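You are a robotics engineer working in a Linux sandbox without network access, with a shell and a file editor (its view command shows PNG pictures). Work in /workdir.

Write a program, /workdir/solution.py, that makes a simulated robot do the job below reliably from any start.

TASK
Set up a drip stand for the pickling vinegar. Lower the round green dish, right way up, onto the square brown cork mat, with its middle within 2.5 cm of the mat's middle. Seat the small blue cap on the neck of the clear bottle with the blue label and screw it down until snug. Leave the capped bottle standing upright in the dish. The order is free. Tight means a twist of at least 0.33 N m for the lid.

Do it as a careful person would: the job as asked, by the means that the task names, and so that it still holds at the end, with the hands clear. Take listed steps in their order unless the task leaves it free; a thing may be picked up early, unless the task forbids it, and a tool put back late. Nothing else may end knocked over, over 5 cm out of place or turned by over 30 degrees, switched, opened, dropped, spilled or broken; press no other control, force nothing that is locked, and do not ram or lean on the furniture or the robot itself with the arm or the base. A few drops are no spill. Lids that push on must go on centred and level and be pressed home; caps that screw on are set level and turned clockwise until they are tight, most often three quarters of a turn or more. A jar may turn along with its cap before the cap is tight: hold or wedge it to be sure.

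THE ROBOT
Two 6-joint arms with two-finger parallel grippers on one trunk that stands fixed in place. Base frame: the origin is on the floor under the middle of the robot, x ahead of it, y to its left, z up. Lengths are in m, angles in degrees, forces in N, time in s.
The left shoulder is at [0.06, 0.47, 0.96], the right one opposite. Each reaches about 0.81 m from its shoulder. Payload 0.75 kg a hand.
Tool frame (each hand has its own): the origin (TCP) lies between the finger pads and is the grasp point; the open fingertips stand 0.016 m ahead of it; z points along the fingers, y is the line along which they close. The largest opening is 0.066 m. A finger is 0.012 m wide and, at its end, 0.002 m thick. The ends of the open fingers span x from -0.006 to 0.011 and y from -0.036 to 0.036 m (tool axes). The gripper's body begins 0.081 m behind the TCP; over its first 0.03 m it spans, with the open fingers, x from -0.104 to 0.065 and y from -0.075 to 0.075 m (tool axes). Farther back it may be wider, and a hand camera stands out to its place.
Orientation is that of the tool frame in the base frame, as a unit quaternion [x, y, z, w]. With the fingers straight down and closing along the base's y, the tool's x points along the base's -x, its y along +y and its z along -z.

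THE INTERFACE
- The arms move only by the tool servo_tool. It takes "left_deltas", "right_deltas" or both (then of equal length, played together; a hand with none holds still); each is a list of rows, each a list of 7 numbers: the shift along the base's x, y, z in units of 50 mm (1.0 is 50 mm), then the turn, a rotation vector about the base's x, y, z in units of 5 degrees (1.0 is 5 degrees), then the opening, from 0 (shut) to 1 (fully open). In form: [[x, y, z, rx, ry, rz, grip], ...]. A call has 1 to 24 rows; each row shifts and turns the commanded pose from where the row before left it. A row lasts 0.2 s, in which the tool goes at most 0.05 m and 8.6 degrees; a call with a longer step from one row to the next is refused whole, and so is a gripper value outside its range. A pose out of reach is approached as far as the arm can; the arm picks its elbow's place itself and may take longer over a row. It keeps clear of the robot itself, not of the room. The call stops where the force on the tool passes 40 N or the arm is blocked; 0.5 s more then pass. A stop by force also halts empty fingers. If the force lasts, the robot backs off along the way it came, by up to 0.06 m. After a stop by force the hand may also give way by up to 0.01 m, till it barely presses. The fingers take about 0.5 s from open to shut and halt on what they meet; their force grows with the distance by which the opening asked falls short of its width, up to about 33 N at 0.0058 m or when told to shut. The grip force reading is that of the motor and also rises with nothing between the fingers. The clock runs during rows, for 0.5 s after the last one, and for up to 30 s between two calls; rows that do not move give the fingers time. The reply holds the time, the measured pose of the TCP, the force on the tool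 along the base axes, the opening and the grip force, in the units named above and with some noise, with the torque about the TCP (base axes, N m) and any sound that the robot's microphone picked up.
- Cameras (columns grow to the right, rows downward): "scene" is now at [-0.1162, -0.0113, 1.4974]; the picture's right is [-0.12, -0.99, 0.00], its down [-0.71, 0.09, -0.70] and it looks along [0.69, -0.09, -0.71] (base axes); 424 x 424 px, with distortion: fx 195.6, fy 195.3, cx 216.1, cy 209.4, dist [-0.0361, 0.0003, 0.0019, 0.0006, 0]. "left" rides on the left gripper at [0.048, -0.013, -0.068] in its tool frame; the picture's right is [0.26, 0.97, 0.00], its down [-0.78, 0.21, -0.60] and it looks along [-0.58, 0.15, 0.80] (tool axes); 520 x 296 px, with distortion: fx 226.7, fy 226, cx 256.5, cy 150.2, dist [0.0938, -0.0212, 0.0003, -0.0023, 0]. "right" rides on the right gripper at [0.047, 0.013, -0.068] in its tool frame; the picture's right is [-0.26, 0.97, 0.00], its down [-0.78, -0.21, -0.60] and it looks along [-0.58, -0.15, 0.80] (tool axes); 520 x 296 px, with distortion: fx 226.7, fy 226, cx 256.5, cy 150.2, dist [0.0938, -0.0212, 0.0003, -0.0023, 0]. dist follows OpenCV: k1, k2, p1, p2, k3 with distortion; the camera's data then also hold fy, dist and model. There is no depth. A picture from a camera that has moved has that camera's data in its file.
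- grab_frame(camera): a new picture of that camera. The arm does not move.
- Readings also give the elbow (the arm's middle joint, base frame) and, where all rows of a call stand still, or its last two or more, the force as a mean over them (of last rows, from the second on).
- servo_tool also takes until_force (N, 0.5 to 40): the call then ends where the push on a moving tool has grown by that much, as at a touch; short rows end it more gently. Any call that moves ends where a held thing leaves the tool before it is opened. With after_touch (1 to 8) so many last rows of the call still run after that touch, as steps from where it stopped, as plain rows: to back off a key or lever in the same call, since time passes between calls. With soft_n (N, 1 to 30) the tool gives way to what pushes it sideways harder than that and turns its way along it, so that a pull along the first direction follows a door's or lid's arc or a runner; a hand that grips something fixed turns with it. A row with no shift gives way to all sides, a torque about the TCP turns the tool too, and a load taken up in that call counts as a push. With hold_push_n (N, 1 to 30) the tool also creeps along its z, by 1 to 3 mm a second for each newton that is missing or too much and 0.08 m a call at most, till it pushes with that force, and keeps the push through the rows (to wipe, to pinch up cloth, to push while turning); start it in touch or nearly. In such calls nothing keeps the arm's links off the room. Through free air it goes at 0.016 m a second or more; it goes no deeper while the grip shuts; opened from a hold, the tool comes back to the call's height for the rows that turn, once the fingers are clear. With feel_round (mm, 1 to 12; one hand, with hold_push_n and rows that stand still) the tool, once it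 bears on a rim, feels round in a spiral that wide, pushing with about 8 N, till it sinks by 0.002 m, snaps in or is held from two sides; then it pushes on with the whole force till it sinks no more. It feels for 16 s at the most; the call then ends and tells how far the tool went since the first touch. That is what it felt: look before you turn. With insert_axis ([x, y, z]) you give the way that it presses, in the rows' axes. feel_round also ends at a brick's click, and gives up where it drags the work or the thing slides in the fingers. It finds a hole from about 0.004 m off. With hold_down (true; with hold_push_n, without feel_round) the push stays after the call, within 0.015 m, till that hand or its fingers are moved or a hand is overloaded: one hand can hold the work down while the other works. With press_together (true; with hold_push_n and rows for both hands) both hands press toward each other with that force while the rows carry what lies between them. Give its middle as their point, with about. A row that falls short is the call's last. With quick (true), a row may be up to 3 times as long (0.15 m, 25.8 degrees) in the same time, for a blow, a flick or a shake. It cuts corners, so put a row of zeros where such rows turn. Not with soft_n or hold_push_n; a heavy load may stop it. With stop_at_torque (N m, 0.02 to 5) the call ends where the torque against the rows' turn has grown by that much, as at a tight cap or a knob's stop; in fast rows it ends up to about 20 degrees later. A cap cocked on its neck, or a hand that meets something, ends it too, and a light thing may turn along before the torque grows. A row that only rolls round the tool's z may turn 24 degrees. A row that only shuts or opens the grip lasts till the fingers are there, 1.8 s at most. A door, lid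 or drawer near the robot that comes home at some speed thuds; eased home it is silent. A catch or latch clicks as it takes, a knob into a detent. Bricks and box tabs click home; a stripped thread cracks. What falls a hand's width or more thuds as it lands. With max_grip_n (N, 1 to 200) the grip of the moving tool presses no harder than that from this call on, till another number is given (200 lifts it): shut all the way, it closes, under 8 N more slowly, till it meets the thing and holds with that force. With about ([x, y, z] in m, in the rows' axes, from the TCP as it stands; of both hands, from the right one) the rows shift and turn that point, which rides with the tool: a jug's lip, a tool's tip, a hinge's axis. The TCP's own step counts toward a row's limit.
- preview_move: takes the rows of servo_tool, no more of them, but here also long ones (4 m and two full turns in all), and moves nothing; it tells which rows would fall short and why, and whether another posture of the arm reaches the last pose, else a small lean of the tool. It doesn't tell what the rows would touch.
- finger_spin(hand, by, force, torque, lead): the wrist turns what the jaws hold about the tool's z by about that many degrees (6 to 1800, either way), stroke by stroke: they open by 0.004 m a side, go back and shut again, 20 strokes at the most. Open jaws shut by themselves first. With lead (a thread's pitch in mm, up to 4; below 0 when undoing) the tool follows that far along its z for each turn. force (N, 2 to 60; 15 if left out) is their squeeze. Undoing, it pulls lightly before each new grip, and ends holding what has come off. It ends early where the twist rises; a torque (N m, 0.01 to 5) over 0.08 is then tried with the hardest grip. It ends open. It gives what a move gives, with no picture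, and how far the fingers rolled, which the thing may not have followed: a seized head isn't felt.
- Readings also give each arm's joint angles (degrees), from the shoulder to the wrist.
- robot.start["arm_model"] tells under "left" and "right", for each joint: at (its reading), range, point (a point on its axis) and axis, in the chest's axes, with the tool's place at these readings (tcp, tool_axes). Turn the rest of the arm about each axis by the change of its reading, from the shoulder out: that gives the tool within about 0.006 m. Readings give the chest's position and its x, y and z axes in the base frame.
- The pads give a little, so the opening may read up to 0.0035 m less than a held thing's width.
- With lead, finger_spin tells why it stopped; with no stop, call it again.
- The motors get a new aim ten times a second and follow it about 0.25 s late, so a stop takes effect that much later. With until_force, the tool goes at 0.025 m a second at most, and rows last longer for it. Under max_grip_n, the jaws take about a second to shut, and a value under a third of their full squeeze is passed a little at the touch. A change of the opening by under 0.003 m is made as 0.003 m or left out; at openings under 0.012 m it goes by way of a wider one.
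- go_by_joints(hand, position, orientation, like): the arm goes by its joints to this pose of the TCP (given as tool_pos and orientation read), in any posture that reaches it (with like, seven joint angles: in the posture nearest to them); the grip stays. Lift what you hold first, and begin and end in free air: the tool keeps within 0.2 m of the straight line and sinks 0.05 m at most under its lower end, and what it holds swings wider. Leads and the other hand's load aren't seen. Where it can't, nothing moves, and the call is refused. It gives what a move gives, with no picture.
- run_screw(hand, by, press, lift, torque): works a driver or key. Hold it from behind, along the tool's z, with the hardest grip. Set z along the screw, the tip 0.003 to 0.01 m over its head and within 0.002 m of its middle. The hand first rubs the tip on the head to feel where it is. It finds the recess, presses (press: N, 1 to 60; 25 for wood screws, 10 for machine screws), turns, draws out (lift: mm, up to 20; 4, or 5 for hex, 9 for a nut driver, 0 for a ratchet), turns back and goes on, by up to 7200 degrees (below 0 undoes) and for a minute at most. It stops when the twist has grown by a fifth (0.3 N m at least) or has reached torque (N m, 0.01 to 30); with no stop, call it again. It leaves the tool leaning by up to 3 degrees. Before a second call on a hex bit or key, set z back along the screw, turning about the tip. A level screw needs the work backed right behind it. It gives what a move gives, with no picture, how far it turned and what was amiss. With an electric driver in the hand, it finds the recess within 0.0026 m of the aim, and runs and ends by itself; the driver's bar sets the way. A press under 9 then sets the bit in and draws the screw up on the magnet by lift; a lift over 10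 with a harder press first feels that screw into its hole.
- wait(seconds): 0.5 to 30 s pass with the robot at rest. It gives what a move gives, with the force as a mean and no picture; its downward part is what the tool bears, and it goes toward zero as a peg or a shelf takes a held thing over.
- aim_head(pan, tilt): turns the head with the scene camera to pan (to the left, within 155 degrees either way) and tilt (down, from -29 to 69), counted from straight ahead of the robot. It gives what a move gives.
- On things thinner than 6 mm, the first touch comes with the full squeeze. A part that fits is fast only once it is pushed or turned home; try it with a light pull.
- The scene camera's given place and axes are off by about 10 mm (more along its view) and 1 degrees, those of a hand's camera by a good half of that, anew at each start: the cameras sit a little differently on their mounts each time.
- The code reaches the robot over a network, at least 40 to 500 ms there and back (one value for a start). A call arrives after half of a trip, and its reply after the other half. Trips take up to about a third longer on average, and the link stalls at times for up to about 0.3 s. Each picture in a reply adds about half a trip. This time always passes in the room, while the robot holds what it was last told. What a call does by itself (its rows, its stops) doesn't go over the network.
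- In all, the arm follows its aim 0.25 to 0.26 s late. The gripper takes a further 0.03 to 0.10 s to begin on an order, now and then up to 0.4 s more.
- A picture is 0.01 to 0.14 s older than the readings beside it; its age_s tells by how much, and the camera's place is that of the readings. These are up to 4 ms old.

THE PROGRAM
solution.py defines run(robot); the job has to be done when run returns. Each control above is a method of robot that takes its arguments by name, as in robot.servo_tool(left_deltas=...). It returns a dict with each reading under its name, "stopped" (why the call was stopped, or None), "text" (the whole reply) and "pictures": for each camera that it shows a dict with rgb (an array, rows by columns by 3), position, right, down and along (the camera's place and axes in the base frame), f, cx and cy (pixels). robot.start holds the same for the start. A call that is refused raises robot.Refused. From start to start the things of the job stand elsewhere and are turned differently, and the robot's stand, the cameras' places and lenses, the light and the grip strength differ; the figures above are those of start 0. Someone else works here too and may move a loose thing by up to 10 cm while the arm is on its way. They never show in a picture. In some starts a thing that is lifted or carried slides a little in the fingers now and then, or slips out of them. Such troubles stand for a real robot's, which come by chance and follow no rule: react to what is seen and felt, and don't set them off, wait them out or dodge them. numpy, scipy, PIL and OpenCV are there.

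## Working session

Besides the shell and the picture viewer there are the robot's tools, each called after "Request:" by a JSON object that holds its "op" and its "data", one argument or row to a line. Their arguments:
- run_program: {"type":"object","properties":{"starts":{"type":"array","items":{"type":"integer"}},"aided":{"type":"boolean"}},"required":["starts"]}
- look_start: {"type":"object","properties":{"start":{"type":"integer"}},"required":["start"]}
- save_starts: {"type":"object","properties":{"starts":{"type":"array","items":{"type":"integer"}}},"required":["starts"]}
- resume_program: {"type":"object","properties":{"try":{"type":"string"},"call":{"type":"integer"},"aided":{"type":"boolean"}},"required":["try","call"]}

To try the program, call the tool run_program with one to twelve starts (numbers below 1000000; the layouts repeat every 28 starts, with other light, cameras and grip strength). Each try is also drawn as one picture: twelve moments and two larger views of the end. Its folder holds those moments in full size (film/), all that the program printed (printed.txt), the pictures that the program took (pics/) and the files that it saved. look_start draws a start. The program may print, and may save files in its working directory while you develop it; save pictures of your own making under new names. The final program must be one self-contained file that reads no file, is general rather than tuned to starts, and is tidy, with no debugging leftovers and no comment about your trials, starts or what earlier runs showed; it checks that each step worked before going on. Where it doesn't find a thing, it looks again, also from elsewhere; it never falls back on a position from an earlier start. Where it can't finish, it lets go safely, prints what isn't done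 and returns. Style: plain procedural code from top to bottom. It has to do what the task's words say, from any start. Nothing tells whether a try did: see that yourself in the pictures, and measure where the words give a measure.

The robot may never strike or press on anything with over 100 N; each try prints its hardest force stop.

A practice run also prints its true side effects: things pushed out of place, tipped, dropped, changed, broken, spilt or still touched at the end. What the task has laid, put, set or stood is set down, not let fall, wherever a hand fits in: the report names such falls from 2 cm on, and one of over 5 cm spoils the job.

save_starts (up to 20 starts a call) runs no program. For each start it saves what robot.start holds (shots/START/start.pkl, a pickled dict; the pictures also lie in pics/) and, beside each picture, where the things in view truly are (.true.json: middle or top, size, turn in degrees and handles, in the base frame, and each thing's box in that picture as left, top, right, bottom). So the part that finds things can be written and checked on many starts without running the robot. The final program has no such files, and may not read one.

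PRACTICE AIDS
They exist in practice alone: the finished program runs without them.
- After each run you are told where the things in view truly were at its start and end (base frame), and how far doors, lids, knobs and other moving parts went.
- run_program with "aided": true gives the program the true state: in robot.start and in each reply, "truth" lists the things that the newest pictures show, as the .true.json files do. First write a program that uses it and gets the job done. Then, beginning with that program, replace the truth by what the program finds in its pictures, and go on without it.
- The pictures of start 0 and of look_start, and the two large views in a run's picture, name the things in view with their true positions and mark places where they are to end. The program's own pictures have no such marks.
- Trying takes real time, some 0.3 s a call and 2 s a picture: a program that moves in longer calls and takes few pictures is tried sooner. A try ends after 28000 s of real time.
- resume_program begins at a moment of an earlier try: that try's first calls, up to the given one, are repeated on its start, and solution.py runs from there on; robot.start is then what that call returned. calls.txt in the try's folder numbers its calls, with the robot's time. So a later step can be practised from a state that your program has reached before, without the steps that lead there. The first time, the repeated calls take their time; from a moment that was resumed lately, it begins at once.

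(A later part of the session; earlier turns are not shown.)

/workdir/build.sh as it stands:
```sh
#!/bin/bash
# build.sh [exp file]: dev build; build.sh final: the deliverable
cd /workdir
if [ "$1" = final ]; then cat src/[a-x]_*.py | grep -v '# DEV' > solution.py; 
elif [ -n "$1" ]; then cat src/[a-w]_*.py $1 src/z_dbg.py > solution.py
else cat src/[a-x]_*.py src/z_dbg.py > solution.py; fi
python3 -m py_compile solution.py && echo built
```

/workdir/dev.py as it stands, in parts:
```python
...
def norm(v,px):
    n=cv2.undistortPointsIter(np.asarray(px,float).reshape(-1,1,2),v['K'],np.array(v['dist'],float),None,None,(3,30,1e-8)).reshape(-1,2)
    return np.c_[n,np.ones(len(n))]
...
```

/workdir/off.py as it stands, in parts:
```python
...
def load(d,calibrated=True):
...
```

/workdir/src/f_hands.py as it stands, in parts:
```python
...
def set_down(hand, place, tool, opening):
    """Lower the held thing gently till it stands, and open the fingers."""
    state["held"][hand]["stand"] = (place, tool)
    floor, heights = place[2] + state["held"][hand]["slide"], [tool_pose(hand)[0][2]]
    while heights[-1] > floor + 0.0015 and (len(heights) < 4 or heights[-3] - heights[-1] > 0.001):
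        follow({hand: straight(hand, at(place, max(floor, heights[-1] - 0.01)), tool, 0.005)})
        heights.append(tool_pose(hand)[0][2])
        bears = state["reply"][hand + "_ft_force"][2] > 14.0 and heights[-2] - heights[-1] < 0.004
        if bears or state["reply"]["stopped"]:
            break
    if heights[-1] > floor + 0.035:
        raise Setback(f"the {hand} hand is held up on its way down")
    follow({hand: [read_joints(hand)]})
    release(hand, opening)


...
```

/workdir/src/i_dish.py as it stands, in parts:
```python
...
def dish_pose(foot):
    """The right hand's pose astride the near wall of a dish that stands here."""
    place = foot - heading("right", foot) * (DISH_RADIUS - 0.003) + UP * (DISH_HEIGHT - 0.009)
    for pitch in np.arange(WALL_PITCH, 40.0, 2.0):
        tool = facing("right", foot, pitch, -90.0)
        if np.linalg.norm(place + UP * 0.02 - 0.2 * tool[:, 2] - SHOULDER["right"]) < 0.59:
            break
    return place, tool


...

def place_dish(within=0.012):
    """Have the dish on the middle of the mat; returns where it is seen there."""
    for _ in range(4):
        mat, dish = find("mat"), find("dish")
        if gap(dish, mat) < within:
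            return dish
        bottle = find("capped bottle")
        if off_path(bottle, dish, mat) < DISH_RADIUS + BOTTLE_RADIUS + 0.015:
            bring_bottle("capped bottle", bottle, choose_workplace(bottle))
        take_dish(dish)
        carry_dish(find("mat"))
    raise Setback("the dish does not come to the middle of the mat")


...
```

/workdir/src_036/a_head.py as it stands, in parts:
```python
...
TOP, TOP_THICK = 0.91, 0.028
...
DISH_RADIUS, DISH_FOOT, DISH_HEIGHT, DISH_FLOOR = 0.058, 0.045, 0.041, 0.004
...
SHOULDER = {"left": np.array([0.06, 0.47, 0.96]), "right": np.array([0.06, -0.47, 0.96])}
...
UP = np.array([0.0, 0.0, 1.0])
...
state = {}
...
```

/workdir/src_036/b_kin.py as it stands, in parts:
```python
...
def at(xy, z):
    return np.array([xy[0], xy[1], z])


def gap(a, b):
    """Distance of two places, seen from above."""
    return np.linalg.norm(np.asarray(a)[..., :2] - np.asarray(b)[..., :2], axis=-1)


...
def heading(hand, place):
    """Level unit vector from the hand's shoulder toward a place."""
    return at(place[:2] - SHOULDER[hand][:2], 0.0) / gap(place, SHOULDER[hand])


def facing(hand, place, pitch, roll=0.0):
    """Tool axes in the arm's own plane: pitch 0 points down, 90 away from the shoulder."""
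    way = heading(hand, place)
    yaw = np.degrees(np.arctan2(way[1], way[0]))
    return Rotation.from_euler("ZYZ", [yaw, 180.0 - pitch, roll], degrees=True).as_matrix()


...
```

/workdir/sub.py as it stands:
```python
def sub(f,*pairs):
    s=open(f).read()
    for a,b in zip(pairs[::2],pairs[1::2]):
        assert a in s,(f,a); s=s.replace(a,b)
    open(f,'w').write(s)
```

```bash
cd /workdir && grep -n -B9 -A3 '^\[100\] *slide' runs/034_start16/notes.txt | cut -c1-150; grep -B7 -A2 '^\[132\] *slide' runs/034_start5/notes.txt | cut -c1-150; grep -l watch_slide exp*.py; grep -n -B6 -A4 watch_slide exp7.py | head -40
```

```text
24-[74] see open bottle scene [0.3487 0.2127 0.91  ] fit 0.50 err [-0.3  2.7] tilt 0 foot 0.91
25-[74] > take_cap
26-[82] see cap left [0.4162 0.3244 0.91  ] fit 0.81 err [-3.8  4.4] tilt 0 foot 0.91
27-[92] see cap left [0.4158 0.3262 0.91  ] fit 0.68 err [-4.2  6.2] tilt 0 foot 0.91
28-[92] > grasp left cap
29-[93]    width 0.0302 33.2
30-[95]    slide cap 0.0 fit 0.55 rise 0 true 919 0
31-[97] DROP 0.0396
32-[100] after drop ([0.42, 0.32, 0.919], 0)
33:[100]    slide cap 0.0 fit 0.55 rise 41 true 919 0
34-[100] !! SETBACK in put_cap_on the cap slipped out of the left hand
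35-[100] > let_go
36-[108] > put_cap_on
[115] see cap left [0.4396 0.2996 0.91  ] fit 0.79 err [-4.4  1.6] tilt 0 foot 0.91
[124] see cap left [0.4396 0.3    0.91  ] fit 0.77 err [-4.4  2. ] tilt 0 foot 0.91
[124] > grasp left cap
[125]    width 0.0304 32.7
[127]    slide cap 0.0 fit 0.66 rise 0 true 919 0
[129] DROP 0.0388
[132] after drop ([0.445, 0.299, 0.919], 0)
[132]    slide cap 0.0 fit 0.66 rise 42 true 919 0
[132] !! SETBACK in put_cap_on the cap slipped out of the left hand
[132] > let_go
exp7.py
18-        else:
19-            print("Not done: " + "; ".join(undone for _, undone in steps[done:]) + ".")
20-            return
21-    print("Done: the capped bottle stands in the dish on the mat.")
22-
23-_drops = []
24:_ws0 = watch_slide
25:def watch_slide(hand):
26-    h = state['held'][hand]
27-    rise = tool_pose(hand)[0][2] - h['stand'][0][2]
28-    if h['thing'] == 'cap' and 'flipped' not in state and len(_drops) < 4 and 0.03 < rise < 0.1:
29-        _drops.append(rise); note('DROP', rise)
```

```bash
cd /workdir && ./build.sh && python3 -c "import ast;ast.parse(open('solution.py').read())" && cat summ.sh
```

```text
built
#!/bin/bash
# summ.sh run-number: what went amiss, and the last turn line
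for d in runs/$1_start*; do echo "== $d"; grep -E 'SETBACK|STOP|None|Trace|Error|PECK' $d/notes.txt | grep -v 'it sank' | cut -c1-150 | awk '!s[$1]++' | head -${2:-12}; grep 'turn ' $d/notes.txt | sed -n '$p' | cut -c1-130; done
for d in runs/$1_start*; do grep ' slide ' $d/notes.txt | awk '{if($4>m||m=="")m=$4; if($4<n||n=="")n=$4; if($6<f||f=="")f=$6} END{printf "slide %s..%s fit>=%s; ", n,m,f}'; done; echo
```

Request:
{"op": "run_program", "data": {
  "starts": [140,145,147,148,138,146,139,149],
  "aided": true
}}

```text
start 140: the program ran to its end; ended at 514 s after 360 calls; force stops 0; side effects: none; picture: runs/042_start140/film.png
truly, at the start (base frame, m): nut dish middle [0.483, -0.318, 0.93], turned -47.0 degrees; cork trivet middle [0.432, 0.001, 0.913], turned 5.0 degrees; condiment bottle middle [0.477, 0.176, 1.026], turned -175.0 degrees; nut dish top [0.483, -0.318, 0.914], turned -47.0 degrees; apple ring middle [0.41, -0.58, 0.913], turned -90.0 degrees; popping corn cup middle [0.44, 0.65, 0.94], turned -90.0 degrees; apple ring middle [0.485, -0.58, 0.913], turned -90.0 degrees; lid middle [0.47, 0.27, 0.919], turned -90.0 degrees; apple ring middle [0.56, -0.58, 0.913], turned -90.0 degrees; lid middle [0.675, -0.5, 0.999], turned -90.0 degrees; popper switch middle [0.563, 0.73, 0.954], turned to 0.0 degrees (shut 0.0, open 60.0); screw-top jelly jar middle [0.675, -0.5, 0.956], turned -90.0 degrees; pint canning jar middle [0.645, -0.27, 0.971], turned -90.0 degrees
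truly, at the end (base frame, m): nut dish middle [0.434, -0.001, 0.936], turned -18.0 degrees; cork trivet middle [0.433, 0.002, 0.913], turned 5.0 degrees; condiment bottle middle [0.432, -0.002, 1.036], turned 162.0 degrees; apple ring middle [0.41, -0.58, 0.913], turned -90.0 degrees; popping corn cup middle [0.44, 0.65, 0.94], turned -90.0 degrees; apple ring middle [0.485, -0.58, 0.913], turned -90.0 degrees; apple ring middle [0.56, -0.58, 0.913], turned -90.0 degrees; lid middle [0.675, -0.5, 0.999], turned -90.0 degrees
truly, parts that move: popper switch turns from 0 (shut) to 60 (open) degrees: 0 at the start, 0 to 0 on the way, 0 at the end; jar cabinet right drawer slides from 0 (shut) to 368 (open) mm: 0 at the start, 0 to 0 on the way, 0 at the end; window cabinet right drawer slides from 0 (shut) to 368 (open) mm: 0 at the start, 0 to 0 on the way, 0 at the end; popper hood turns from 0 (shut) to 100 (open) degrees: -0 at the start, -0 to -0 on the way, -0 at the end; window cabinet left drawer slides from 0 (shut) to 368 (open) mm: 0 at the start, 0 to 0 on the way, 0 at the end
Done: the capped bottle stands in the dish on the mat.

start 145: the program ran to its end; ended at 440 s after 380 calls; force stops 0; side effects: none; picture: runs/042_start145/film.png
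truly, at the start (base frame, m): nut dish middle [0.368, -0.274, 0.93], turned 82.0 degrees; cork trivet middle [0.329, -0.07, 0.913], turned -90.0 degrees; condiment bottle middle [0.391, 0.142, 1.026], turned -158.0 degrees; nut dish top [0.368, -0.274, 0.914], turned 82.0 degrees; popping corn cup middle [0.34, 0.6, 0.94], turned -90.0 degrees; apple ring middle [0.31, -0.63, 0.913], turned -90.0 degrees; apple ring middle [0.385, -0.63, 0.913], turned -90.0 degrees; lid middle [0.559, -0.55, 0.999], turned -90.0 degrees; apple ring middle [0.46, -0.63, 0.913], turned -90.0 degrees; popper switch middle [0.463, 0.68, 0.954], turned to 0.0 degrees (shut 0.0, open 60.0); pint canning jar middle [0.529, -0.32, 0.971], turned -90.0 degrees; screw-top jelly jar middle [0.559, -0.55, 0.956], turned -90.0 degrees; lid middle [0.37, 0.22, 0.919], turned -90.0 degrees; popper hood middle [0.548, 0.719, 1.169], turned to -0.0 degrees (shut 0.0, open 100.0); hot air popcorn popper middle [0.549, 0.68, 1.02], turned -90.0 degrees; syrup pitcher middle [0.679, -0.573, 0.96], turned -90.0 degrees
truly, at the end (base frame, m): nut dish middle [0.321, -0.068, 0.936], turned 110.0 degrees; cork trivet middle [0.329, -0.068, 0.913], turned -90.0 degrees; condiment bottle middle [0.313, -0.054, 1.036], turned -177.0 degrees; popping corn cup middle [0.34, 0.6, 0.94], turned -90.0 degrees; popper hood middle [0.548, 0.719, 1.169], turned to -0.0 degrees (shut 0.0, open 100.0); lid middle [0.559, -0.55, 0.999], turned -90.0 degrees; apple ring middle [0.31, -0.63, 0.913], turned -90.0 degrees; apple ring middle [0.385, -0.63, 0.913], turned -90.0 degrees; popper switch middle [0.463, 0.68, 0.954], turned to 0.0 degrees (shut 0.0, open 60.0); pint canning jar middle [0.529, -0.32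, 0.971], turned -90.0 degrees; apple ring middle [0.46, -0.63, 0.913], turned -90.0 degrees; screw-top jelly jar middle [0.559, -0.55, 0.956], turned -90.0 degrees; hot air popcorn popper middle [0.549, 0.68, 1.02], turned -90.0 degrees; lid middle [0.313, -0.054, 1.147], turned 132.0 degrees
truly, parts that move: popper switch turns from 0 (shut) to 60 (open) degrees: 0 at the start, 0 to 0 on the way, 0 at the end; popper hood turns from 0 (shut) to 100 (open) degrees: -0 at the start, -0 to -0 on the way, -0 at the end; blind slat turns from 0 (shut) to 72 (open) degrees: 0 at the start, 0 to 0 on the way, 0 at the end; blind slat turns from 0 (shut) to 72 (open) degrees: 0 at the start, 0 to 0 on the way, 0 at the end; blind slat turns from 0 (shut) to 72 (open) degrees: 0 at the start, 0 to 0 on the way, 0 at the end; blind slat turns from 0 (shut) to 72 (open) degrees: 0 at the start, 0 to 0 on the way, 0 at the end; blind slat turns from 0 (shut) to 72 (open) degrees: 0 at the start, 0 to 0 on the way, 0 at the end; jar cabinet right drawer slides from 0 (shut) to 368 (open) mm: 0 at the start, 0 to 0 on the way, 0 at the end
Done: the capped bottle stands in the dish on the mat.

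start 147: the program ran to its end; ended at 369 s after 311 calls; force stops 0; side effects: none; picture: runs/042_start147/film.png
truly, at the start (base frame, m): nut dish middle [0.45, -0.229, 0.93], turned -17.0 degrees; cork trivet middle [0.385, -0.013, 0.913], turned -123.0 degrees; condiment bottle middle [0.302, 0.172, 1.026], turned 3.0 degrees; nut dish top [0.45, -0.229, 0.914], turned -17.0 degrees; apple ring middle [0.31, -0.53, 0.913], turned -90.0 degrees; apple ring middle [0.385, -0.53, 0.913], turned -90.0 degrees; lid middle [0.37, 0.32, 0.919], turned -90.0 degrees; apple ring middle [0.46, -0.53, 0.913], turned -90.0 degrees; popping corn cup middle [0.34, 0.7, 0.94], turned -90.0 degrees; lid middle [0.63, -0.51, 0.999], turned -90.0 degrees; screw-top jelly jar middle [0.63, -0.51, 0.956], turned -90.0 degrees; popper switch middle [0.463, 0.78, 0.954], turned to 0.0 degrees (shut 0.0, open 60.0); pint canning jar middle [0.6, -0.28, 0.971], turned -90.0 degrees; dehydrator top tray middle [0.597, -0.76, 1.077], slid to 0.0 (shut 0.0, open 0.19); popper hood middle [0.548, 0.819, 1.169], turned to -0.0 degrees (shut 0.0, open 100.0); jar cabinet right drawer middle [0.462, 0.474, 0.755], slid to 0.0 (shut 0.0, open 0.368)
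truly, at the end (base frame, m): nut dish middle [0.389, -0.017, 0.936], turned 1.0 degrees; cork trivet middle [0.385, -0.013, 0.913], turned -123.0 degrees; condiment bottle middle [0.389, -0.014, 1.036], turned -9.0 degrees; nut dish top [0.389, -0.017, 0.92], turned 1.0 degrees; apple ring middle [0.31, -0.53, 0.913], turned -90.0 degrees; apple ring middle [0.385, -0.53, 0.913], turned -90.0 degrees; apple ring middle [0.46, -0.53, 0.913], turned -90.0 degrees; popping corn cup middle [0.34, 0.7, 0.94], turned -90.0 degrees; lid middle [0.63, -0.51, 0.999], turned -90.0 degrees; popper hood middle [0.548, 0.819, 1.169], turned to -0.0 degrees (shut 0.0, open 100.0); screw-top jelly jar middle [0.63, -0.51, 0.956], turned -90.0 degrees; dehydrator top tray middle [0.597, -0.76, 1.077], slid to 0.0 (shut 0.0, open 0.19); pint canning jar middle [0.6, -0.28, 0.971], turned -90.0 degrees; popper switch middle [0.463, 0.78, 0.954], turned to 0.0 degrees (shut 0.0, open 60.0)
truly, parts that move: popper switch turns from 0 (shut) to 60 (open) degrees: 0 at the start, 0 to 0 on the way, 0 at the end; dehydrator top tray slides from 0 (shut) to 190 (open) mm: 0 at the start, 0 to 0 on the way, 0 at the end; popper hood turns from 0 (shut) to 100 (open) degrees: -0 at the start, -0 to -0 on the way, -0 at the end; jar cabinet right drawer slides from 0 (shut) to 368 (open) mm: 0 at the start, 0 to 0 on the way, 0 at the end; window cabinet right drawer slides from 0 (shut) to 368 (open) mm: 0 at the start, 0 to 0 on the way, 0 at the end; dehydrator middle tray slides from 0 (shut) to 190 (open) mm: 0 at the start, 0 to 0 on the way, 0 at the end; blind slat turns from 0 (shut) to 72 (open) degrees: 0 at the start, 0 to 0 on the way, 0 at the end; blind slat turns from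 0 (shut) to 72 (open) degrees: 0 at the start, 0 to 0 on the way, 0 at the end
Done: the capped bottle stands in the dish on the mat.

start 148: the program ran to its end; ended at 363 s after 347 calls; force stops 1, the hardest at 40 N; side effects: none; picture: runs/042_start148/film.png
truly, at the start (base frame, m): nut dish middle [0.439, -0.198, 0.93], turned -24.0 degrees; cork trivet middle [0.436, 0.082, 0.913], turned -88.0 degrees; condiment bottle middle [0.524, 0.271, 1.026], turned 60.0 degrees; nut dish top [0.439, -0.198, 0.914], turned -24.0 degrees; apple ring middle [0.36, -0.53, 0.913], turned -90.0 degrees; apple ring middle [0.435, -0.53, 0.913], turned -90.0 degrees; lid middle [0.42, 0.32, 0.919], turned -90.0 degrees; apple ring middle [0.51, -0.53, 0.913], turned -90.0 degrees; popping corn cup middle [0.39, 0.7, 0.94], turned -90.0 degrees; lid middle [0.68, -0.405, 0.999], turned -90.0 degrees; popper switch middle [0.513, 0.78, 0.954], turned to 0.0 degrees (shut 0.0, open 60.0); screw-top jelly jar middle [0.68, -0.405, 0.956], turned -90.0 degrees
truly, at the end (base frame, m): nut dish middle [0.434, 0.091, 0.936], turned 1.0 degrees; cork trivet middle [0.436, 0.082, 0.913], turned -88.0 degrees; condiment bottle middle [0.437, 0.088, 1.036], turned 39.0 degrees; nut dish top [0.434, 0.091, 0.92], turned 1.0 degrees; apple ring middle [0.36, -0.53, 0.913], turned -90.0 degrees; apple ring middle [0.435, -0.53, 0.913], turned -90.0 degrees; popping corn cup middle [0.39, 0.7, 0.94], turned -90.0 degrees; apple ring middle [0.51, -0.53, 0.913], turned -90.0 degrees; lid middle [0.437, 0.088, 1.148], turned 62.0 degrees
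truly, parts that move: popper switch turns from 0 (shut) to 60 (open) degrees: 0 at the start, 0 to 0 on the way, 0 at the end; jar cabinet right drawer slides from 0 (shut) to 368 (open) mm: 0 at the start, 0 to 0 on the way, 0 at the end; window cabinet right drawer slides from 0 (shut) to 368 (open) mm: 0 at the start, 0 to 0 on the way, 0 at the end; dehydrator top tray slides from 0 (shut) to 190 (open) mm: 0 at the start, 0 to 0 on the way, 0 at the end; dehydrator middle tray slides from 0 (shut) to 190 (open) mm: 0 at the start, 0 to 0 on the way, 0 at the end; window cabinet left drawer slides from 0 (shut) to 368 (open) mm: 0 at the start, 0 to 0 on the way, 0 at the end
Done: the capped bottle stands in the dish on the mat.

start 138: the program ran to its end; ended at 512 s after 459 calls; force stops 0; side effects: none; picture: runs/042_start138/film.png
truly, at the start (base frame, m): nut dish middle [0.5, -0.266, 0.93], turned 37.0 degrees; cork trivet middle [0.435, -0.06, 0.913], turned -80.0 degrees; condiment bottle middle [0.451, 0.144, 1.026], turned 167.0 degrees; nut dish top [0.5, -0.266, 0.914], turned 37.0 degrees; popping corn cup middle [0.39, 0.6, 0.94], turned -90.0 degrees; apple ring middle [0.36, -0.63, 0.913], turned -90.0 degrees; apple ring middle [0.435, -0.63, 0.913], turned -90.0 degrees; apple ring middle [0.51, -0.63, 0.913], turned -90.0 degrees; popper switch middle [0.513, 0.68, 0.954], turned to 0.0 degrees (shut 0.0, open 60.0); lid middle [0.42, 0.22, 0.919], turned -90.0 degrees; hot air popcorn popper middle [0.599, 0.68, 1.02], turned -90.0 degrees
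truly, at the end (base frame, m): nut dish middle [0.431, -0.059, 0.936], turned 67.0 degrees; cork trivet middle [0.435, -0.06, 0.913], turned -80.0 degrees; condiment bottle middle [0.43, -0.059, 1.036], turned 140.0 degrees; nut dish top [0.431, -0.059, 0.92], turned 67.0 degrees; popping corn cup middle [0.39, 0.6, 0.94], turned -90.0 degrees; apple ring middle [0.36, -0.63, 0.913], turned -90.0 degrees; apple ring middle [0.435, -0.63, 0.913], turned -90.0 degrees; apple ring middle [0.51, -0.63, 0.913], turned -90.0 degrees; lid middle [0.43, -0.059, 1.147], turned 124.0 degrees; hot air popcorn popper middle [0.599, 0.68, 1.02], turned -90.0 degrees
truly, parts that move: popper switch turns from 0 (shut) to 60 (open) degrees: 0 at the start, 0 to 0 on the way, 0 at the end; jar cabinet right drawer slides from 0 (shut) to 368 (open) mm: 0 at the start, 0 to 0 on the way, 0 at the end; window cabinet right drawer slides from 0 (shut) to 368 (open) mm: 0 at the start, 0 to 0 on the way, 0 at the end; popper hood turns from 0 (shut) to 100 (open) degrees: -0 at the start, -0 to -0 on the way, -0 at the end; window cabinet left drawer slides from 0 (shut) to 368 (open) mm: 0 at the start, 0 to 0 on the way, 0 at the end
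Setback: the dish is not where it was.
Setback: the dish has slid in the right hand.
Setback: the dish has slid in the right hand.
While letting go: the dish slipped out of the right hand.
Done: the capped bottle stands in the dish on the mat.

start 146: the program ran to its end; ended at 441 s after 359 calls; force stops 0; side effects: none; picture: runs/042_start146/film.png
truly, at the start (base frame, m): nut dish middle [0.447, -0.317, 0.93], turned 39.0 degrees; cork trivet middle [0.406, -0.061, 0.913], turned 82.0 degrees; condiment bottle middle [0.372, 0.109, 1.026], turned 14.0 degrees; nut dish top [0.447, -0.317, 0.914], turned 39.0 degrees; popping corn cup middle [0.39, 0.6, 0.94], turned -90.0 degrees; apple ring middle [0.36, -0.63, 0.913], turned -90.0 degrees; apple ring middle [0.435, -0.63, 0.913], turned -90.0 degrees; apple ring middle [0.51, -0.63, 0.913], turned -90.0 degrees; popper switch middle [0.513, 0.68, 0.954], turned to 0.0 degrees (shut 0.0, open 60.0); lid middle [0.42, 0.22, 0.919], turned -90.0 degrees; lid middle [0.641, -0.55, 0.999], turned -90.0 degrees; popper hood middle [0.598, 0.719, 1.169], turned to -0.0 degrees (shut 0.0, open 100.0); pint canning jar middle [0.611, -0.32, 0.971], turned -90.0 degrees; hot air popcorn popper middle [0.599, 0.68, 1.02], turned -90.0 degrees; screw-top jelly jar middle [0.641, -0.55, 0.956], turned -90.0 degrees
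truly, at the end (base frame, m): nut dish middle [0.404, -0.058, 0.936], turned 68.0 degrees; cork trivet middle [0.406, -0.061, 0.913], turned 82.0 degrees; condiment bottle middle [0.403, -0.059, 1.036], turned 4.0 degrees; popping corn cup middle [0.39, 0.6, 0.94], turned -90.0 degrees; apple ring middle [0.36, -0.63, 0.913], turned -90.0 degrees; apple ring middle [0.435, -0.63, 0.913], turned -90.0 degrees; popper hood middle [0.598, 0.719, 1.169], turned to -0.0 degrees (shut 0.0, open 100.0); apple ring middle [0.51, -0.63, 0.913], turned -90.0 degrees; popper switch middle [0.513, 0.68, 0.954], turned to 0.0 degrees (shut 0.0, open 60.0); lid middle [0.641, -0.55, 0.999], turned -90.0 degrees; pint canning jar middle [0.611, -0.32, 0.971], turned -90.0 degrees; lid middle [0.403, -0.059, 1.148], turned 138.0 degrees; hot air popcorn popper middle [0.599, 0.68, 1.02], turned -90.0 degrees; screw-top jelly jar middle [0.641, -0.55, 0.956], turned -90.0 degrees
truly, parts that move: popper switch turns from 0 (shut) to 60 (open) degrees: 0 at the start, 0 to 0 on the way, 0 at the end; popper hood turns from 0 (shut) to 100 (open) degrees: -0 at the start, -0 to -0 on the way, -0 at the end; jar cabinet right drawer slides from 0 (shut) to 368 (open) mm: 0 at the start, 0 to 0 on the way, 0 at the end; window cabinet left drawer slides from 0 (shut) to 368 (open) mm: 0 at the start, 0 to 0 on the way, 0 at the end; window cabinet right drawer slides from 0 (shut) to 368 (open) mm: 0 at the start, 0 to 0 on the way, 0 at the end
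Done: the capped bottle stands in the dish on the mat.

start 139: the program ran to its end; ended at 416 s after 378 calls; force stops 0; side effects: none; picture: runs/042_start139/film.png
truly, at the start (base frame, m): nut dish middle [0.418, -0.322, 0.93], turned -166.0 degrees; cork trivet middle [0.392, -0.091, 0.913], turned 81.0 degrees; condiment bottle middle [0.524, 0.189, 1.026], turned -1.0 degrees; nut dish top [0.418, -0.322, 0.914], turned -166.0 degrees; apple ring middle [0.31, -0.58, 0.913], turned -90.0 degrees; apple ring middle [0.385, -0.58, 0.913], turned -90.0 degrees; popping corn cup middle [0.34, 0.65, 0.94], turned -90.0 degrees; apple ring middle [0.46, -0.58, 0.913], turned -90.0 degrees; lid middle [0.37, 0.27, 0.919], turned -90.0 degrees; popper switch middle [0.463, 0.73, 0.954], turned to 0.0 degrees (shut 0.0, open 60.0); popper hood middle [0.548, 0.769, 1.169], turned to -0.0 degrees (shut 0.0, open 100.0); lid middle [0.665, -0.5, 0.999], turned -90.0 degrees; hot air popcorn popper middle [0.549, 0.73, 1.02], turned -90.0 degrees; screw-top jelly jar middle [0.665, -0.5, 0.956], turned -90.0 degrees; pint canning jar middle [0.635, -0.27, 0.971], turned -90.0 degrees; jar cabinet right drawer middle [0.462, 0.424, 0.755], slid to 0.0 (shut 0.0, open 0.368)
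truly, at the end (base frame, m): nut dish middle [0.391, -0.097, 0.936], turned -149.0 degrees; cork trivet middle [0.392, -0.092, 0.913], turned 81.0 degrees; condiment bottle middle [0.387, -0.097, 1.036], turned -44.0 degrees; apple ring middle [0.31, -0.58, 0.913], turned -90.0 degrees; apple ring middle [0.385, -0.58, 0.913], turned -90.0 degrees; popping corn cup middle [0.34, 0.65, 0.94], turned -90.0 degrees; apple ring middle [0.46, -0.58, 0.913], turned -90.0 degrees; popper hood middle [0.548, 0.769, 1.169], turned to -0.0 degrees (shut 0.0, open 100.0); lid middle [0.387, -0.097, 1.148], turned 125.0 degrees; popper switch middle [0.463, 0.73, 0.954], turned to 0.0 degrees (shut 0.0, open 60.0); lid middle [0.665, -0.5, 0.999], turned -90.0 degrees; hot air popcorn popper middle [0.549, 0.73, 1.02], turned -90.0 degrees
truly, parts that move: popper switch turns from 0 (shut) to 60 (open) degrees: 0 at the start, 0 to 0 on the way, 0 at the end; popper hood turns from 0 (shut) to 100 (open) degrees: -0 at the start, -0 to -0 on the way, -0 at the end; jar cabinet right drawer slides from 0 (shut) to 368 (open) mm: 0 at the start, 0 to 0 on the way, 0 at the end; blind slat turns from 0 (shut) to 72 (open) degrees: 0 at the start, 0 to 0 on the way, 0 at the end; blind slat turns from 0 (shut) to 72 (open) degrees: 0 at the start, 0 to 0 on the way, 0 at the end; blind slat turns from 0 (shut) to 72 (open) degrees: 0 at the start, 0 to 0 on the way, 0 at the end; blind slat turns from 0 (shut) to 72 (open) degrees: 0 at the start, 0 to 0 on the way, 0 at the end; blind slat turns from 0 (shut) to 72 (open) degrees: 0 at the start, 0 to 0 on the way, 0 at the end
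Done: the capped bottle stands in the dish on the mat.

start 149: the program ran to its end; ended at 428 s after 377 calls; force stops 0; side effects: none; picture: runs/042_start149/film.png
truly, at the start (base frame, m): nut dish middle [0.376, -0.2, 0.93], turned -1.0 degrees; cork trivet middle [0.372, 0.06, 0.913], turned -93.0 degrees; condiment bottle middle [0.474, 0.296, 1.026], turned -112.0 degrees; nut dish top [0.376, -0.2, 0.914], turned -1.0 degrees; apple ring middle [0.31, -0.58, 0.913], turned -90.0 degrees; apple ring middle [0.385, -0.58, 0.913], turned -90.0 degrees; popping corn cup middle [0.34, 0.65, 0.94], turned -90.0 degrees; apple ring middle [0.46, -0.58, 0.913], turned -90.0 degrees; lid middle [0.37, 0.27, 0.919], turned -90.0 degrees; lid middle [0.63, -0.444, 0.999], turned -90.0 degrees; popper switch middle [0.463, 0.73, 0.954], turned to 0.0 degrees (shut 0.0, open 60.0); popper hood middle [0.548, 0.769, 1.169], turned to -0.0 degrees (shut 0.0, open 100.0); screw-top jelly jar middle [0.63, -0.444, 0.956], turned -90.0 degrees; hot air popcorn popper middle [0.549, 0.73, 1.02], turned -90.0 degrees; jar cabinet right drawer middle [0.462, 0.424, 0.755], slid to 0.0 (shut 0.0, open 0.368); window cabinet right drawer middle [0.463, -0.534, 0.756], slid to 0.0 (shut 0.0, open 0.368)
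truly, at the end (base frame, m): nut dish middle [0.379, 0.054, 0.936], turned 6.0 degrees; cork trivet middle [0.372, 0.06, 0.913], turned -93.0 degrees; condiment bottle middle [0.377, 0.054, 1.036], turned -142.0 degrees; apple ring middle [0.31, -0.58, 0.913], turned -90.0 degrees; apple ring middle [0.385, -0.58, 0.913], turned -90.0 degrees; popping corn cup middle [0.34, 0.65, 0.94], turned -90.0 degrees; apple ring middle [0.46, -0.58, 0.913], turned -90.0 degrees; popper hood middle [0.548, 0.769, 1.169], turned to -0.0 degrees (shut 0.0, open 100.0); lid middle [0.63, -0.444, 0.999], turned -90.0 degrees; popper switch middle [0.463, 0.73, 0.954], turned to 0.0 degrees (shut 0.0, open 60.0); screw-top jelly jar middle [0.63, -0.444, 0.956], turned -90.0 degrees; lid middle [0.377, 0.054, 1.147], turned 141.0 degrees; hot air popcorn popper middle [0.549, 0.73, 1.02], turned -90.0 degrees
truly, parts that move: popper switch turns from 0 (shut) to 60 (open) degrees: 0 at the start, 0 to 0 on the way, 0 at the end; popper hood turns from 0 (shut) to 100 (open) degrees: -0 at the start, -0 to -0 on the way, -0 at the end; jar cabinet right drawer slides from 0 (shut) to 368 (open) mm: 0 at the start, 0 to 0 on the way, 0 at the end; window cabinet right drawer slides from 0 (shut) to 368 (open) mm: 0 at the start, 0 to 0 on the way, 0 at the end; blind slat turns from 0 (shut) to 72 (open) degrees: 0 at the start, 0 to 0 on the way, 0 at the end; blind slat turns from 0 (shut) to 72 (open) degrees: 0 at the start, 0 to 0 on the way, 0 at the end; blind slat turns from 0 (shut) to 72 (open) degrees: 0 at the start, 0 to 0 on the way, 0 at the end; blind slat turns from 0 (shut) to 72 (open) degrees: 0 at the start, 0 to 0 on the way, 0 at the end
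Setback: the bottle is not where it was.
Done: the capped bottle stands in the dish on the mat.
```

```bash
cd /workdir && for s in 140 145 147 148 138 146 139 149; do echo "== $s"; awk '/> take_dish/{p=1} /> stand_bottle/{p=0} p' runs/042_start$s/notes.txt | awk '/ slide /{printf "%s/%s/%s/%s ", $4,$6,$8,($10-930)"t"$11; next} {print substr($0,1,130)}' | grep -v -E '^\[[0-9]+\] (> (grasp|carry_dish|take_dish)|   width|see (mat|capped))' ; done; grep STOP runs/042_start148/notes.txt | cut -c1-200
```

```text
== 140
[247] see rim right [ 0.4799 -0.322   0.91  ] fit 0.80 err [-3.1 -4. ] tilt 0 foot 0.91
[252] see rim right [ 0.4792 -0.3222  0.91  ] fit 0.71 err [-3.8 -4.2] tilt 0 foot 0.91
0.0/0.28/0/0t0 4.0/0.31/21/18t3 2.4/0.34/32/31t3 6.0/0.29/37/37t1 3.8/0.33/35/34t2 2.0/0.35/34/32t2 0.0/0.35/30/29t2 0.0/0.38/30/29t2 0.0/0.38/30/28t3 0.0/0.39/29/27t3 0.0/0.43/28/26t2 0.2/0.41/27/25t3 0.2/0.41/29/27t3 [285] > set_down right
[297] see dish scene [ 0.4321 -0.0039  0.916 ] fit 0.66 err [-1.9 -2.9] tilt 0 foot 0.916
== 145
[263] see rim right [ 0.3629 -0.2736  0.91  ] fit 0.79 err [-5.1  0.4] tilt 0 foot 0.91
[268] see rim right [ 0.3636 -0.2739  0.91  ] fit 0.73 err [-4.4  0.1] tilt 0 foot 0.91
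0.0/0.27/0/0t0 3.6/0.31/23/20t3 4.0/0.30/34/32t2 2.7/0.32/35/34t2 4.7/0.30/33/27t4 2.4/0.33/34/27t4 4.0/0.34/31/25t4 4.4/0.36/34/27t4 2.9/0.37/34/27t4 4.0/0.38/33/26t3 [295] > set_down right
[309] see dish scene [ 0.3159 -0.067   0.916 ] fit 0.68 err [-6.1  2. ] tilt 0 foot 0.916
== 147
[199] see rim right [ 0.4518 -0.2293  0.91  ] fit 0.67 err [ 1.8 -0.3] tilt 0 foot 0.91
[203] see rim right [ 0.4518 -0.2293  0.91  ] fit 0.62 err [ 1.8 -0.3] tilt 0 foot 0.91
0.0/0.31/0/0t0 0.7/0.31/22/20t3 0.0/0.30/29/28t3 0.7/0.36/34/33t2 0.4/0.35/31/29t3 0.0/0.31/30/28t3 0.0/0.35/28/27t2 0.0/0.40/29/27t3 0.0/0.41/30/28t3 0.0/0.38/27/25t3 [232] > set_down right
[246] see dish scene [ 0.3876 -0.0151  0.916 ] fit 0.53 err [-1.4  1.9] tilt 0 foot 0.916
== 148
[240] see rim right [ 0.441  -0.1976  0.91  ] fit 0.76 err [2.  0.4] tilt 0 foot 0.91
[244] see rim right [ 0.4408 -0.1978  0.91  ] fit 0.68 err [1.8 0.2] tilt 0 foot 0.91
0.0/0.27/0/0t0 2.4/0.29/20/17t4 2.9/0.28/32/30t2 2.2/0.26/39/39t0 2.2/0.26/30/29t1 2.4/0.26/31/32t1 1.3/0.29/31/33t2 0.7/0.36/31/33t2 1.6/0.34/29/33t3 0.0/0.38/30/35t4 0.0/0.39/28/34t5 0.0/0.38/30/37t7 0.0/0.39/28/35t7 [277] > set_down right
[278]    STOP stopped in row 3 (right hand): the force on the tool passed its limit at 40 N (the readings are from after the stops
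[288] see dish scene [0.4341 0.093  0.916 ] fit 0.62 err [0.1 2. ] tilt 0 foot 0.916
== 138
[255] see rim right [ 0.4291 -0.2969  0.91  ] fit 0.61 err [-4.9 -0.9] tilt 0 foot 0.91
[255] !! SETBACK in take_dish the dish is not where it was
[255] > let_go
[263] see dish scene [ 0.4294 -0.2972  0.91  ] fit 0.51 err [-4.6 -1.2] tilt 0 foot 0.91
[271] see rim right [ 0.4287 -0.2974  0.91  ] fit 0.79 err [-5.3 -1.4] tilt 0 foot 0.91
[275] see rim right [ 0.4287 -0.2979  0.91  ] fit 0.73 err [-5.3 -1.9] tilt 0 foot 0.91
0.0/0.31/0/0t0 12.9/0.31/24/3t3 [285] !! SETBACK in carry_dish the dish has slid in the right hand
[285] > let_go
[287] > set_down right
[298] see dish scene [ 0.4267 -0.2907  0.91  ] fit 0.49 err [-6.3 -1.7] tilt 0 foot 0.91
[305] see rim right [ 0.4274 -0.292   0.91  ] fit 0.82 err [-5.6 -3. ] tilt 0 foot 0.91
[309] see rim right [ 0.4272 -0.292   0.91  ] fit 0.72 err [-5.8 -3. ] tilt 0 foot 0.91
0.0/0.29/0/0t0 0.2/0.30/23/20t4 2.9/0.32/31/29t3 0.2/0.33/35/33t2 18.4/0.33/31/9t9 [325] !! SETBACK in carry_dish the dish has slid in the right hand
[325] > let_go
[326]    STOP stopped in row 1 (right hand): the held thing left the tool; the commanded pose is now the measured one stopped in r
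[336] see dish scene [ 0.4285 -0.2332  0.91  ] fit 0.49 err [-5.5 -2.2] tilt 0 foot 0.91
[343] see rim right [ 0.429  -0.2341  0.91  ] fit 0.82 err [-5.  -3.1] tilt 0 foot 0.91
[347] see rim right [ 0.4285 -0.2339  0.91  ] fit 0.73 err [-5.5 -2.9] tilt 0 foot 0.91
0.0/0.32/0/0t0 1.3/0.36/22/19t4 2.0/0.32/32/30t3 1.8/0.36/35/33t2 0.9/0.41/31/30t2 0.9/0.40/30/27t3 2.0/0.39/30/29t2 1.6/0.39/32/30t3 1.1/0.40/29/28t3 [374] > set_down right
[388] see dish scene [ 0.4247 -0.0596  0.916 ] fit 0.64 err [-6.3 -0.6] tilt 0 foot 0.916
== 146
[243] see rim right [ 0.4404 -0.3141  0.91  ] fit 0.67 err [-6.6  2.9] tilt 0 foot 0.91
[247] see rim right [ 0.44   -0.3154  0.91  ] fit 0.56 err [-7.   1.6] tilt 0 foot 0.91
0.0/0.31/0/0t0 3.1/0.30/22/19t4 3.3/0.29/33/31t2 4.4/0.30/36/35t2 1.6/0.35/34/33t2 0.2/0.37/31/29t3 0.0/0.37/30/28t2 0.0/0.38/28/27t2 0.0/0.39/30/28t3 0.0/0.42/28/26t3 0.0/0.40/30/28t2 [276] > set_down right
[290] see dish scene [ 0.395  -0.0533  0.916 ] fit 0.67 err [-9.   4.7] tilt 0 foot 0.916
== 139
[227] see rim right [ 0.4197 -0.3215  0.91  ] fit 0.70 err [1.7 0.5] tilt 0 foot 0.91
[231] see rim right [ 0.4204 -0.3219  0.91  ] fit 0.56 err [2.4 0.1] tilt 0 foot 0.91
0.0/0.24/0/0t0 0.0/0.26/23/21t4 0.0/0.26/30/28t2 0.0/0.25/34/32t2 0.9/0.30/29/27t3 0.0/0.27/30/28t3 0.0/0.32/29/27t3 0.0/0.33/29/27t3 0.0/0.40/30/28t3 0.0/0.40/29/27t3 0.0/0.42/29/27t3 [260] > set_down right
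[273] see dish scene [ 0.3939 -0.0987  0.916 ] fit 0.61 err [-0.1  1.3] tilt 0 foot 0.916
[281] see rim right [ 0.3967 -0.0989  0.916 ] fit 0.83 err [2.7 1.1] tilt 0 foot 0.916
[285] see rim right [ 0.3956 -0.0987  0.916 ] fit 0.70 err [1.6 1.3] tilt 0 foot 0.916
0.0/0.41/0/6t0 0.0/0.41/20/23t4 0.0/0.41/30/34t3 0.0/0.42/31/36t2 [300] > set_down right
[314] see dish scene [ 0.3906 -0.0951  0.916 ] fit 0.60 err [-0.4  1.9] tilt 0 foot 0.916
== 149
[246] see rim right [ 0.3763 -0.1987  0.91  ] fit 0.71 err [0.3 1.3] tilt 0 foot 0.91
[250] see rim right [ 0.3761 -0.1983  0.91  ] fit 0.62 err [0.1 1.7] tilt 0 foot 0.91
0.0/0.27/0/0t0 0.0/0.34/22/21t3 0.0/0.33/30/29t2 0.0/0.31/31/30t2 0.0/0.31/30/28t2 0.0/0.31/29/28t2 0.0/0.36/29/27t2 0.7/0.38/28/27t2 0.0/0.37/30/28t2 0.0/0.41/28/27t2 0.0/0.44/29/28t2 0.0/0.44/28/27t2 [283] > set_down right
[296] see dish scene [0.3767 0.0554 0.916 ] fit 0.67 err [-2.3  1.4] tilt 0 foot 0.916
[278]    STOP stopped in row 3 (right hand): the force on the tool passed its limit at 40 N (the readings are from after the stops so far: 1, the hardest at 40 N stopped in row 3 (right hand): the for
```

```bash
cd /workdir && cat t64.py; python3 - <<'EOF'
import pickle,numpy as np
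L=pickle.load(open('runs/042_start148/log.pkl','rb'))
for k in range(268,286):
    n,kw,r=L[k]
    o=[o for o in r.get('truth') or [] if o['name']=='nut dish' and 'centre' in o]
    if 'right_tool_pos' in r: print(k,n[:5],len(kw.get('right_deltas',[])),r['right_tool_pos'],r['right_ft_force'],r['right_joint angles'],r['right_gripper_width'],(o[0]['centre'],o[0]['tilt'],o[0]['foot_top_z'][0]) if o and n!='servo_tool' else '')
print(L[278][2]['stopped']); print(np.round(L[278][1]['right_deltas'],3))
EOF
```

```text
from off import *
L,V=load(sys.argv[1]); h=sys.argv[2]
for k in range(int(sys.argv[3]),int(sys.argv[4])):
    n,kw,r=L[k]
    if 'left_tool_pos' in r:
        state['reply']=r; print(k,n,len(kw.get(h+'_deltas',[])),'t %.1f'%r['t'],tool_pose(h)[0],r[h+'_gripper_width'],r[h+'_grasp_force'],r[h+'_ft_force'],(r['stopped'] or '')[:50], [l for l in r['text'].split('\n') if 'sound' in l or 'thud' in l])
269 servo 2 [0.4033, -0.0441, 0.9726] [-14.2, -18.1, -8.6] [50.8, 28.9, 0.0, 66.5, 0.8, 69.7, -86.1] 0.0024 
271 servo 2 [0.4053, -0.0204, 0.9708] [-15.0, -20.8, -8.5] [52.2, 33.0, 0.0, 60.0, 0.8, 71.3, -87.1] 0.0024 
273 servo 2 [0.4045, 0.0088, 0.9726] [-16.6, -23.5, -9.1] [53.9, 38.0, 0.0, 51.3, 1.0, 73.7, -87.6] 0.0024 
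275 servo 2 [0.4083, 0.0379, 0.9712] [-18.2, -27.5, -10.7] [55.2, 46.4, 0.0, 36.3, 1.1, 79.8, -88.1] 0.0024 
277 servo 1 [0.4083, 0.0386, 0.9722] [-9.0, -14.8, -8.0] [55.2, 46.6, 0.0, 35.7, 1.1, 80.1, -88.3] 0.0024 
278 servo 3 [0.4079, 0.0383, 0.9524] [1.2, 2.9, -0.8] [55.2, 46.4, 0.0, 39.8, 1.1, 76.8, -88.3] 0.0024 
279 servo 1 [0.4077, 0.038, 0.9522] [-4.4, -6.8, -3.6] [55.2, 46.4, 0.0, 39.8, 1.1, 76.9, -88.3] 0.0024 
280 servo 3 [0.4077, 0.038, 0.9522] [1.4, 1.5, -0.2] [55.2, 46.4, 0.0, 39.8, 1.1, 76.9, -88.3] 0.0324 
281 servo 2 [0.4037, 0.0311, 0.9665] [19.1, 27.5, 3.6] [55.2, 43.9, 0.0, 41.7, 1.0, 77.7, -88.3] 0.0324 
282 servo 2 [0.3965, 0.0217, 0.9945] [18.0, 25.3, 4.9] [55.2, 39.0, 0.0, 45.5, 1.2, 77.4, -88.3] 0.0324 
283 servo 4 [0.3986, 0.0242, 1.1134] [17.8, 22.1, 11.1] [55.3, 25.8, 0.0, 51.4, 1.0, 65.0, -88.0] 0.0324 
284 servo 3 [0.399, 0.024, 1.1964] [1.5, 1.8, -6.5] [55.3, 19.4, 0.0, 52.3, 1.0, 55.7, -88.1] 0.0324 
285 servo 23 [0.2971, -0.4736, 1.238] [12.7, 2.2, 12.9] [0.7, -12.6, 0.0, 67.6, -2.2, 125.4, 0.3] 0.0324 
stopped in row 3 (right hand): the force on the tool passed its limit at 40 N (the readings are from after the stop); the commanded pose is now the measured one
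[[-0.011 -0.021  0.109  0.152 -0.115 -0.009  0.   ]
 [-0.006 -0.014 -0.067  0.012 -0.018 -0.008  0.   ]
 [-0.006 -0.014 -0.067  0.012 -0.018 -0.008  0.   ]]
```

```bash
cd /workdir && cat > t81.py <<'EOF'
exec(open("off.py").read())
import json
R=[]
for s in range(28):
    fs=glob.glob(f'shots/{s}/pics/*scene*.true.json')
    if not fs: continue
    J=json.load(open(fs[0])); T=J if isinstance(J,list) else J.get('things',J)
    g=lambda n:[o for o in T if o['name']==n and 'centre' in o][0]['centre']
    row=[]
    for foot in (at(g('nut dish'),TOP),at(g('cork trivet'),TOP+.006)):
        place = foot - heading("right", foot) * (DISH_RADIUS - 0.003) + UP * (DISH_HEIGHT - 0.009)
        row.append(gap(foot,SHOULDER['right'])*1000)
        for up,lim in ((.02,.59),(.03,.585),(.03,.58)):
            for pitch in np.arange(8,40,1.):
                tool=facing("right", foot, pitch, -90.0)
                if np.linalg.norm(place + UP * up - 0.2 * tool[:, 2] - SHOULDER["right"]) < lim: break
            row.append(pitch)
    R.append([s]+row)
R=np.array(R); print(R[np.argsort(-R[:,5])][:12].round().astype(int), len(R))
EOF
python3 t81.py
```

```text
[[  8 467   8   8   8 668  17  20  21]
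 [  2 517   8   8   8 637   9  11  13]
 [ 14 550   8   8   8 626   8   8  10]
 [ 23 494   8   8   8 619   8   8   8]
 [  9 416   8   8   8 615   8   8   8]
 [ 22 391   8   8   8 604   8   8   8]
 [  0 449   8   8   8 600   8   8   8]
 [ 16 482   8   8   8 598   8   8   8]
 [ 17 442   8   8   8 597   8   8   8]
 [ 13 341   8   8   8 592   8   8   8]
 [  3 359   8   8   8 588   8   8   8]
 [ 18 403   8   8   8 575   8   8   8]] 28
```

```bash
cd /workdir && cat > /tmp/ed.py <<'EOF'
import sys; sys.path.insert(0,'/workdir')
from sub import sub
sub('src/f_hands.py','''        bears = state["reply"][hand + "_ft_force"][2] > 14.0 and heights[-2] - heights[-1] < 0.004
        if bears or state["reply"]["stopped"]:
            break
''','''        if state["reply"][hand + "_ft_force"][2] > 14.0 and heights[-2] - heights[-1] < 0.004:
            break
''')
sub('src/i_dish.py','place + UP * 0.02 - 0.2 * tool[:, 2] - SHOULDER["right"]) < 0.59','place + UP * 0.03 - 0.2 * tool[:, 2] - SHOULDER["right"]) < 0.585','within=0.012','within=0.014')
EOF
python3 /tmp/ed.py; for s in 139 143 149; do cat runs/037_start$s/printed.txt; done; ls runs/037_start139 | head; sed -n '100,103p' runs/037_start139/calls.txt | cut -c1-250; grep -l "slid in the left\|slipped out of the left" runs/*/printed.txt
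```

```text
Setback: the bottle has slid in the left hand.
Setback: the bottle slipped out of the left hand.
Done: the capped bottle stands in the dish on the mat.
Setback: the bottle has slid in the left hand.
While letting go: the bottle slipped out of the left hand.
Done: the capped bottle stands in the dish on the mat.
Setback: the bottle has slid in the left hand.
While letting go: the bottle slipped out of the left hand.
Done: the capped bottle stands in the dish on the mat.
calls.txt
film
film.png
pics
printed.txt
solution.py
100 127.6 s servo_tool
101 130.8 s servo_tool
102 132.2 s servo_tool
103 133.4 s servo_tool
runs/027_start15/printed.txt
runs/028_start15/printed.txt
runs/028_start23/printed.txt
runs/029_start112/printed.txt
runs/031_start136/printed.txt
runs/032_start12/printed.txt
runs/032_start16/printed.txt
runs/032_start7/printed.txt
runs/033_start132/printed.txt
runs/034_start16/printed.txt
runs/034_start5/printed.txt
runs/034_start7/printed.txt
runs/036_start20/printed.txt
runs/037_start139/printed.txt
runs/037_start143/printed.txt
runs/037_start149/printed.txt
```

```bash
cd /workdir && for s in 139 143 149; do echo $s; ls runs/037_start$s/pics/*.png | xargs -n1 basename | sed 's/.png//' | tr '\n' ' '; echo; done; cat runs/037_start143/pics/$(ls runs/037_start143/pics | grep left.json | tail -1) | head -c 600
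```

```text
139
000_left 000_right 000_scene 002_left 003_right 007_left 008_right 011_left 012_right 014_left 015_right 018_left 019_right 021_left 022_right 025_left 026_right 028_left 029_right 030_scene 031_scene 032_scene 033_scene 034_scene 035_scene 037_scene 041_scene 045_left 052_left 054_left 057_left 059_left 077_scene 078_scene 079_scene 080_scene 081_scene 083_scene 087_scene 091_left 099_left 101_left 104_left 106_left 120_scene 121_scene 122_scene 123_scene 124_scene 126_scene 129_scene 133_left 137_left 140_left 142_left 144_left 146_left 148_left 150_left 152_left 155_left 157_left 159_left 175_scene 181_left 190_left 192_left 193_left 196_left 201_scene 204_scene 209_right 217_right 222_left 227_left 230_left 304_scene 305_scene 306_scene 312_right 322_scene 343_scene 344_scene 345_scene 346_scene 347_scene 349_scene 351_scene 355_left 361_left 363_scene 364_left 366_left 368_left 370_left 372_left 374_left 376_left 378_left 380_left 382_left 384_left 386_left 388_left 407_scene 408_scene 409_scene 
143
000_left 000_right 000_scene 002_left 003_right 007_left 008_right 011_left 012_right 014_left 015_right 018_left 019_right 021_left 022_right 025_left 026_right 028_left 029_right 030_scene 031_scene 032_scene 033_scene 034_scene 035_scene 037_scene 041_scene 045_left 051_left 053_left 055_left 058_left 060_left 062_left 076_scene 077_scene 078_scene 079_scene 080_scene 082_scene 086_scene 090_left 102_left 104_left 106_left 108_left 110_left 113_left 130_scene 136_left 150_left 152_left 153_left 156_left 161_scene 164_scene 168_right 173_right 178_left 182_left 185_left 250_scene 251_scene 252_scene 258_right 268_scene 291_scene 292_scene 293_scene 294_scene 295_scene 297_scene 299_scene 303_left 308_left 310_scene 311_left 313_left 315_left 317_left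 319_left 321_left 323_left 325_left 327_left 329_left 331_left 348_scene 349_scene 350_scene 353_left 
149
000_left 000_right 000_scene 002_left 003_right 007_left 008_right 011_left 012_right 014_left 015_right 018_left 019_right 021_left 022_right 025_left 026_right 028_left 029_right 030_scene 031_scene 032_scene 033_scene 034_scene 035_scene 044_left 052_left 054_left 056_left 058_left 061_left 063_left 065_left 083_scene 087_scene 091_left 099_left 101_left 103_left 106_left 108_left 123_scene 124_scene 125_scene 126_scene 127_scene 129_scene 132_scene 136_left 140_left 143_left 145_left 147_left 149_left 151_left 153_left 155_left 158_left 173_scene 181_left 189_left 191_left 192_left 195_left 200_scene 203_scene 207_right 215_right 220_left 225_left 244_left 307_scene 308_scene 309_scene 315_right 323_scene 347_scene 348_scene 349_scene 350_scene 351_scene 353_scene 355_scene 359_left 364_left 366_scene 367_left 369_left 371_left 373_left 375_left 377_left 379_left 381_left 383_left 403_scene 404_scene 405_scene 
{"position": [0.2307, 0.2408, 1.2702], "right": [0.793, 0.6091, 0.0119], "down": [0.4579, -0.6086, 0.6481], "along": [0.402, -0.5084, -0.7615], "f": 226.7, "cx": 256.5, "cy": 150.2, "fy": 226.0, "dist": [0.0938, -0.0212, 0.0003, -0.0023, 0], "model": "radial", "age_s": 0.016}
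```

```bash
cd /workdir && python3 - <<'EOF'
import cv2,json,numpy as np
ims=[]
for s,cs in ((139,(54,57,59,101,104,106)),(143,(51,53,55,58,60,62)),(149,(99,101,103,106,108,136))):
    for c in cs:
        f=f'runs/037_start{s}/pics/{c:03d}_left'; im=cv2.imread(f+'.png')[::-1,::-1][30:270,130:390].copy(); J=json.load(open(f+'.json'))
        cv2.putText(im,f"{s}/{c} z{J['position'][2]:.3f}",(3,14),0,.5,(0,255,255),1); ims.append(im)
cv2.imwrite('pics/a.png',np.vstack([np.hstack(ims[i:i+6]) for i in (0,6,12)]))
EOF
```

```text
(no output)
```

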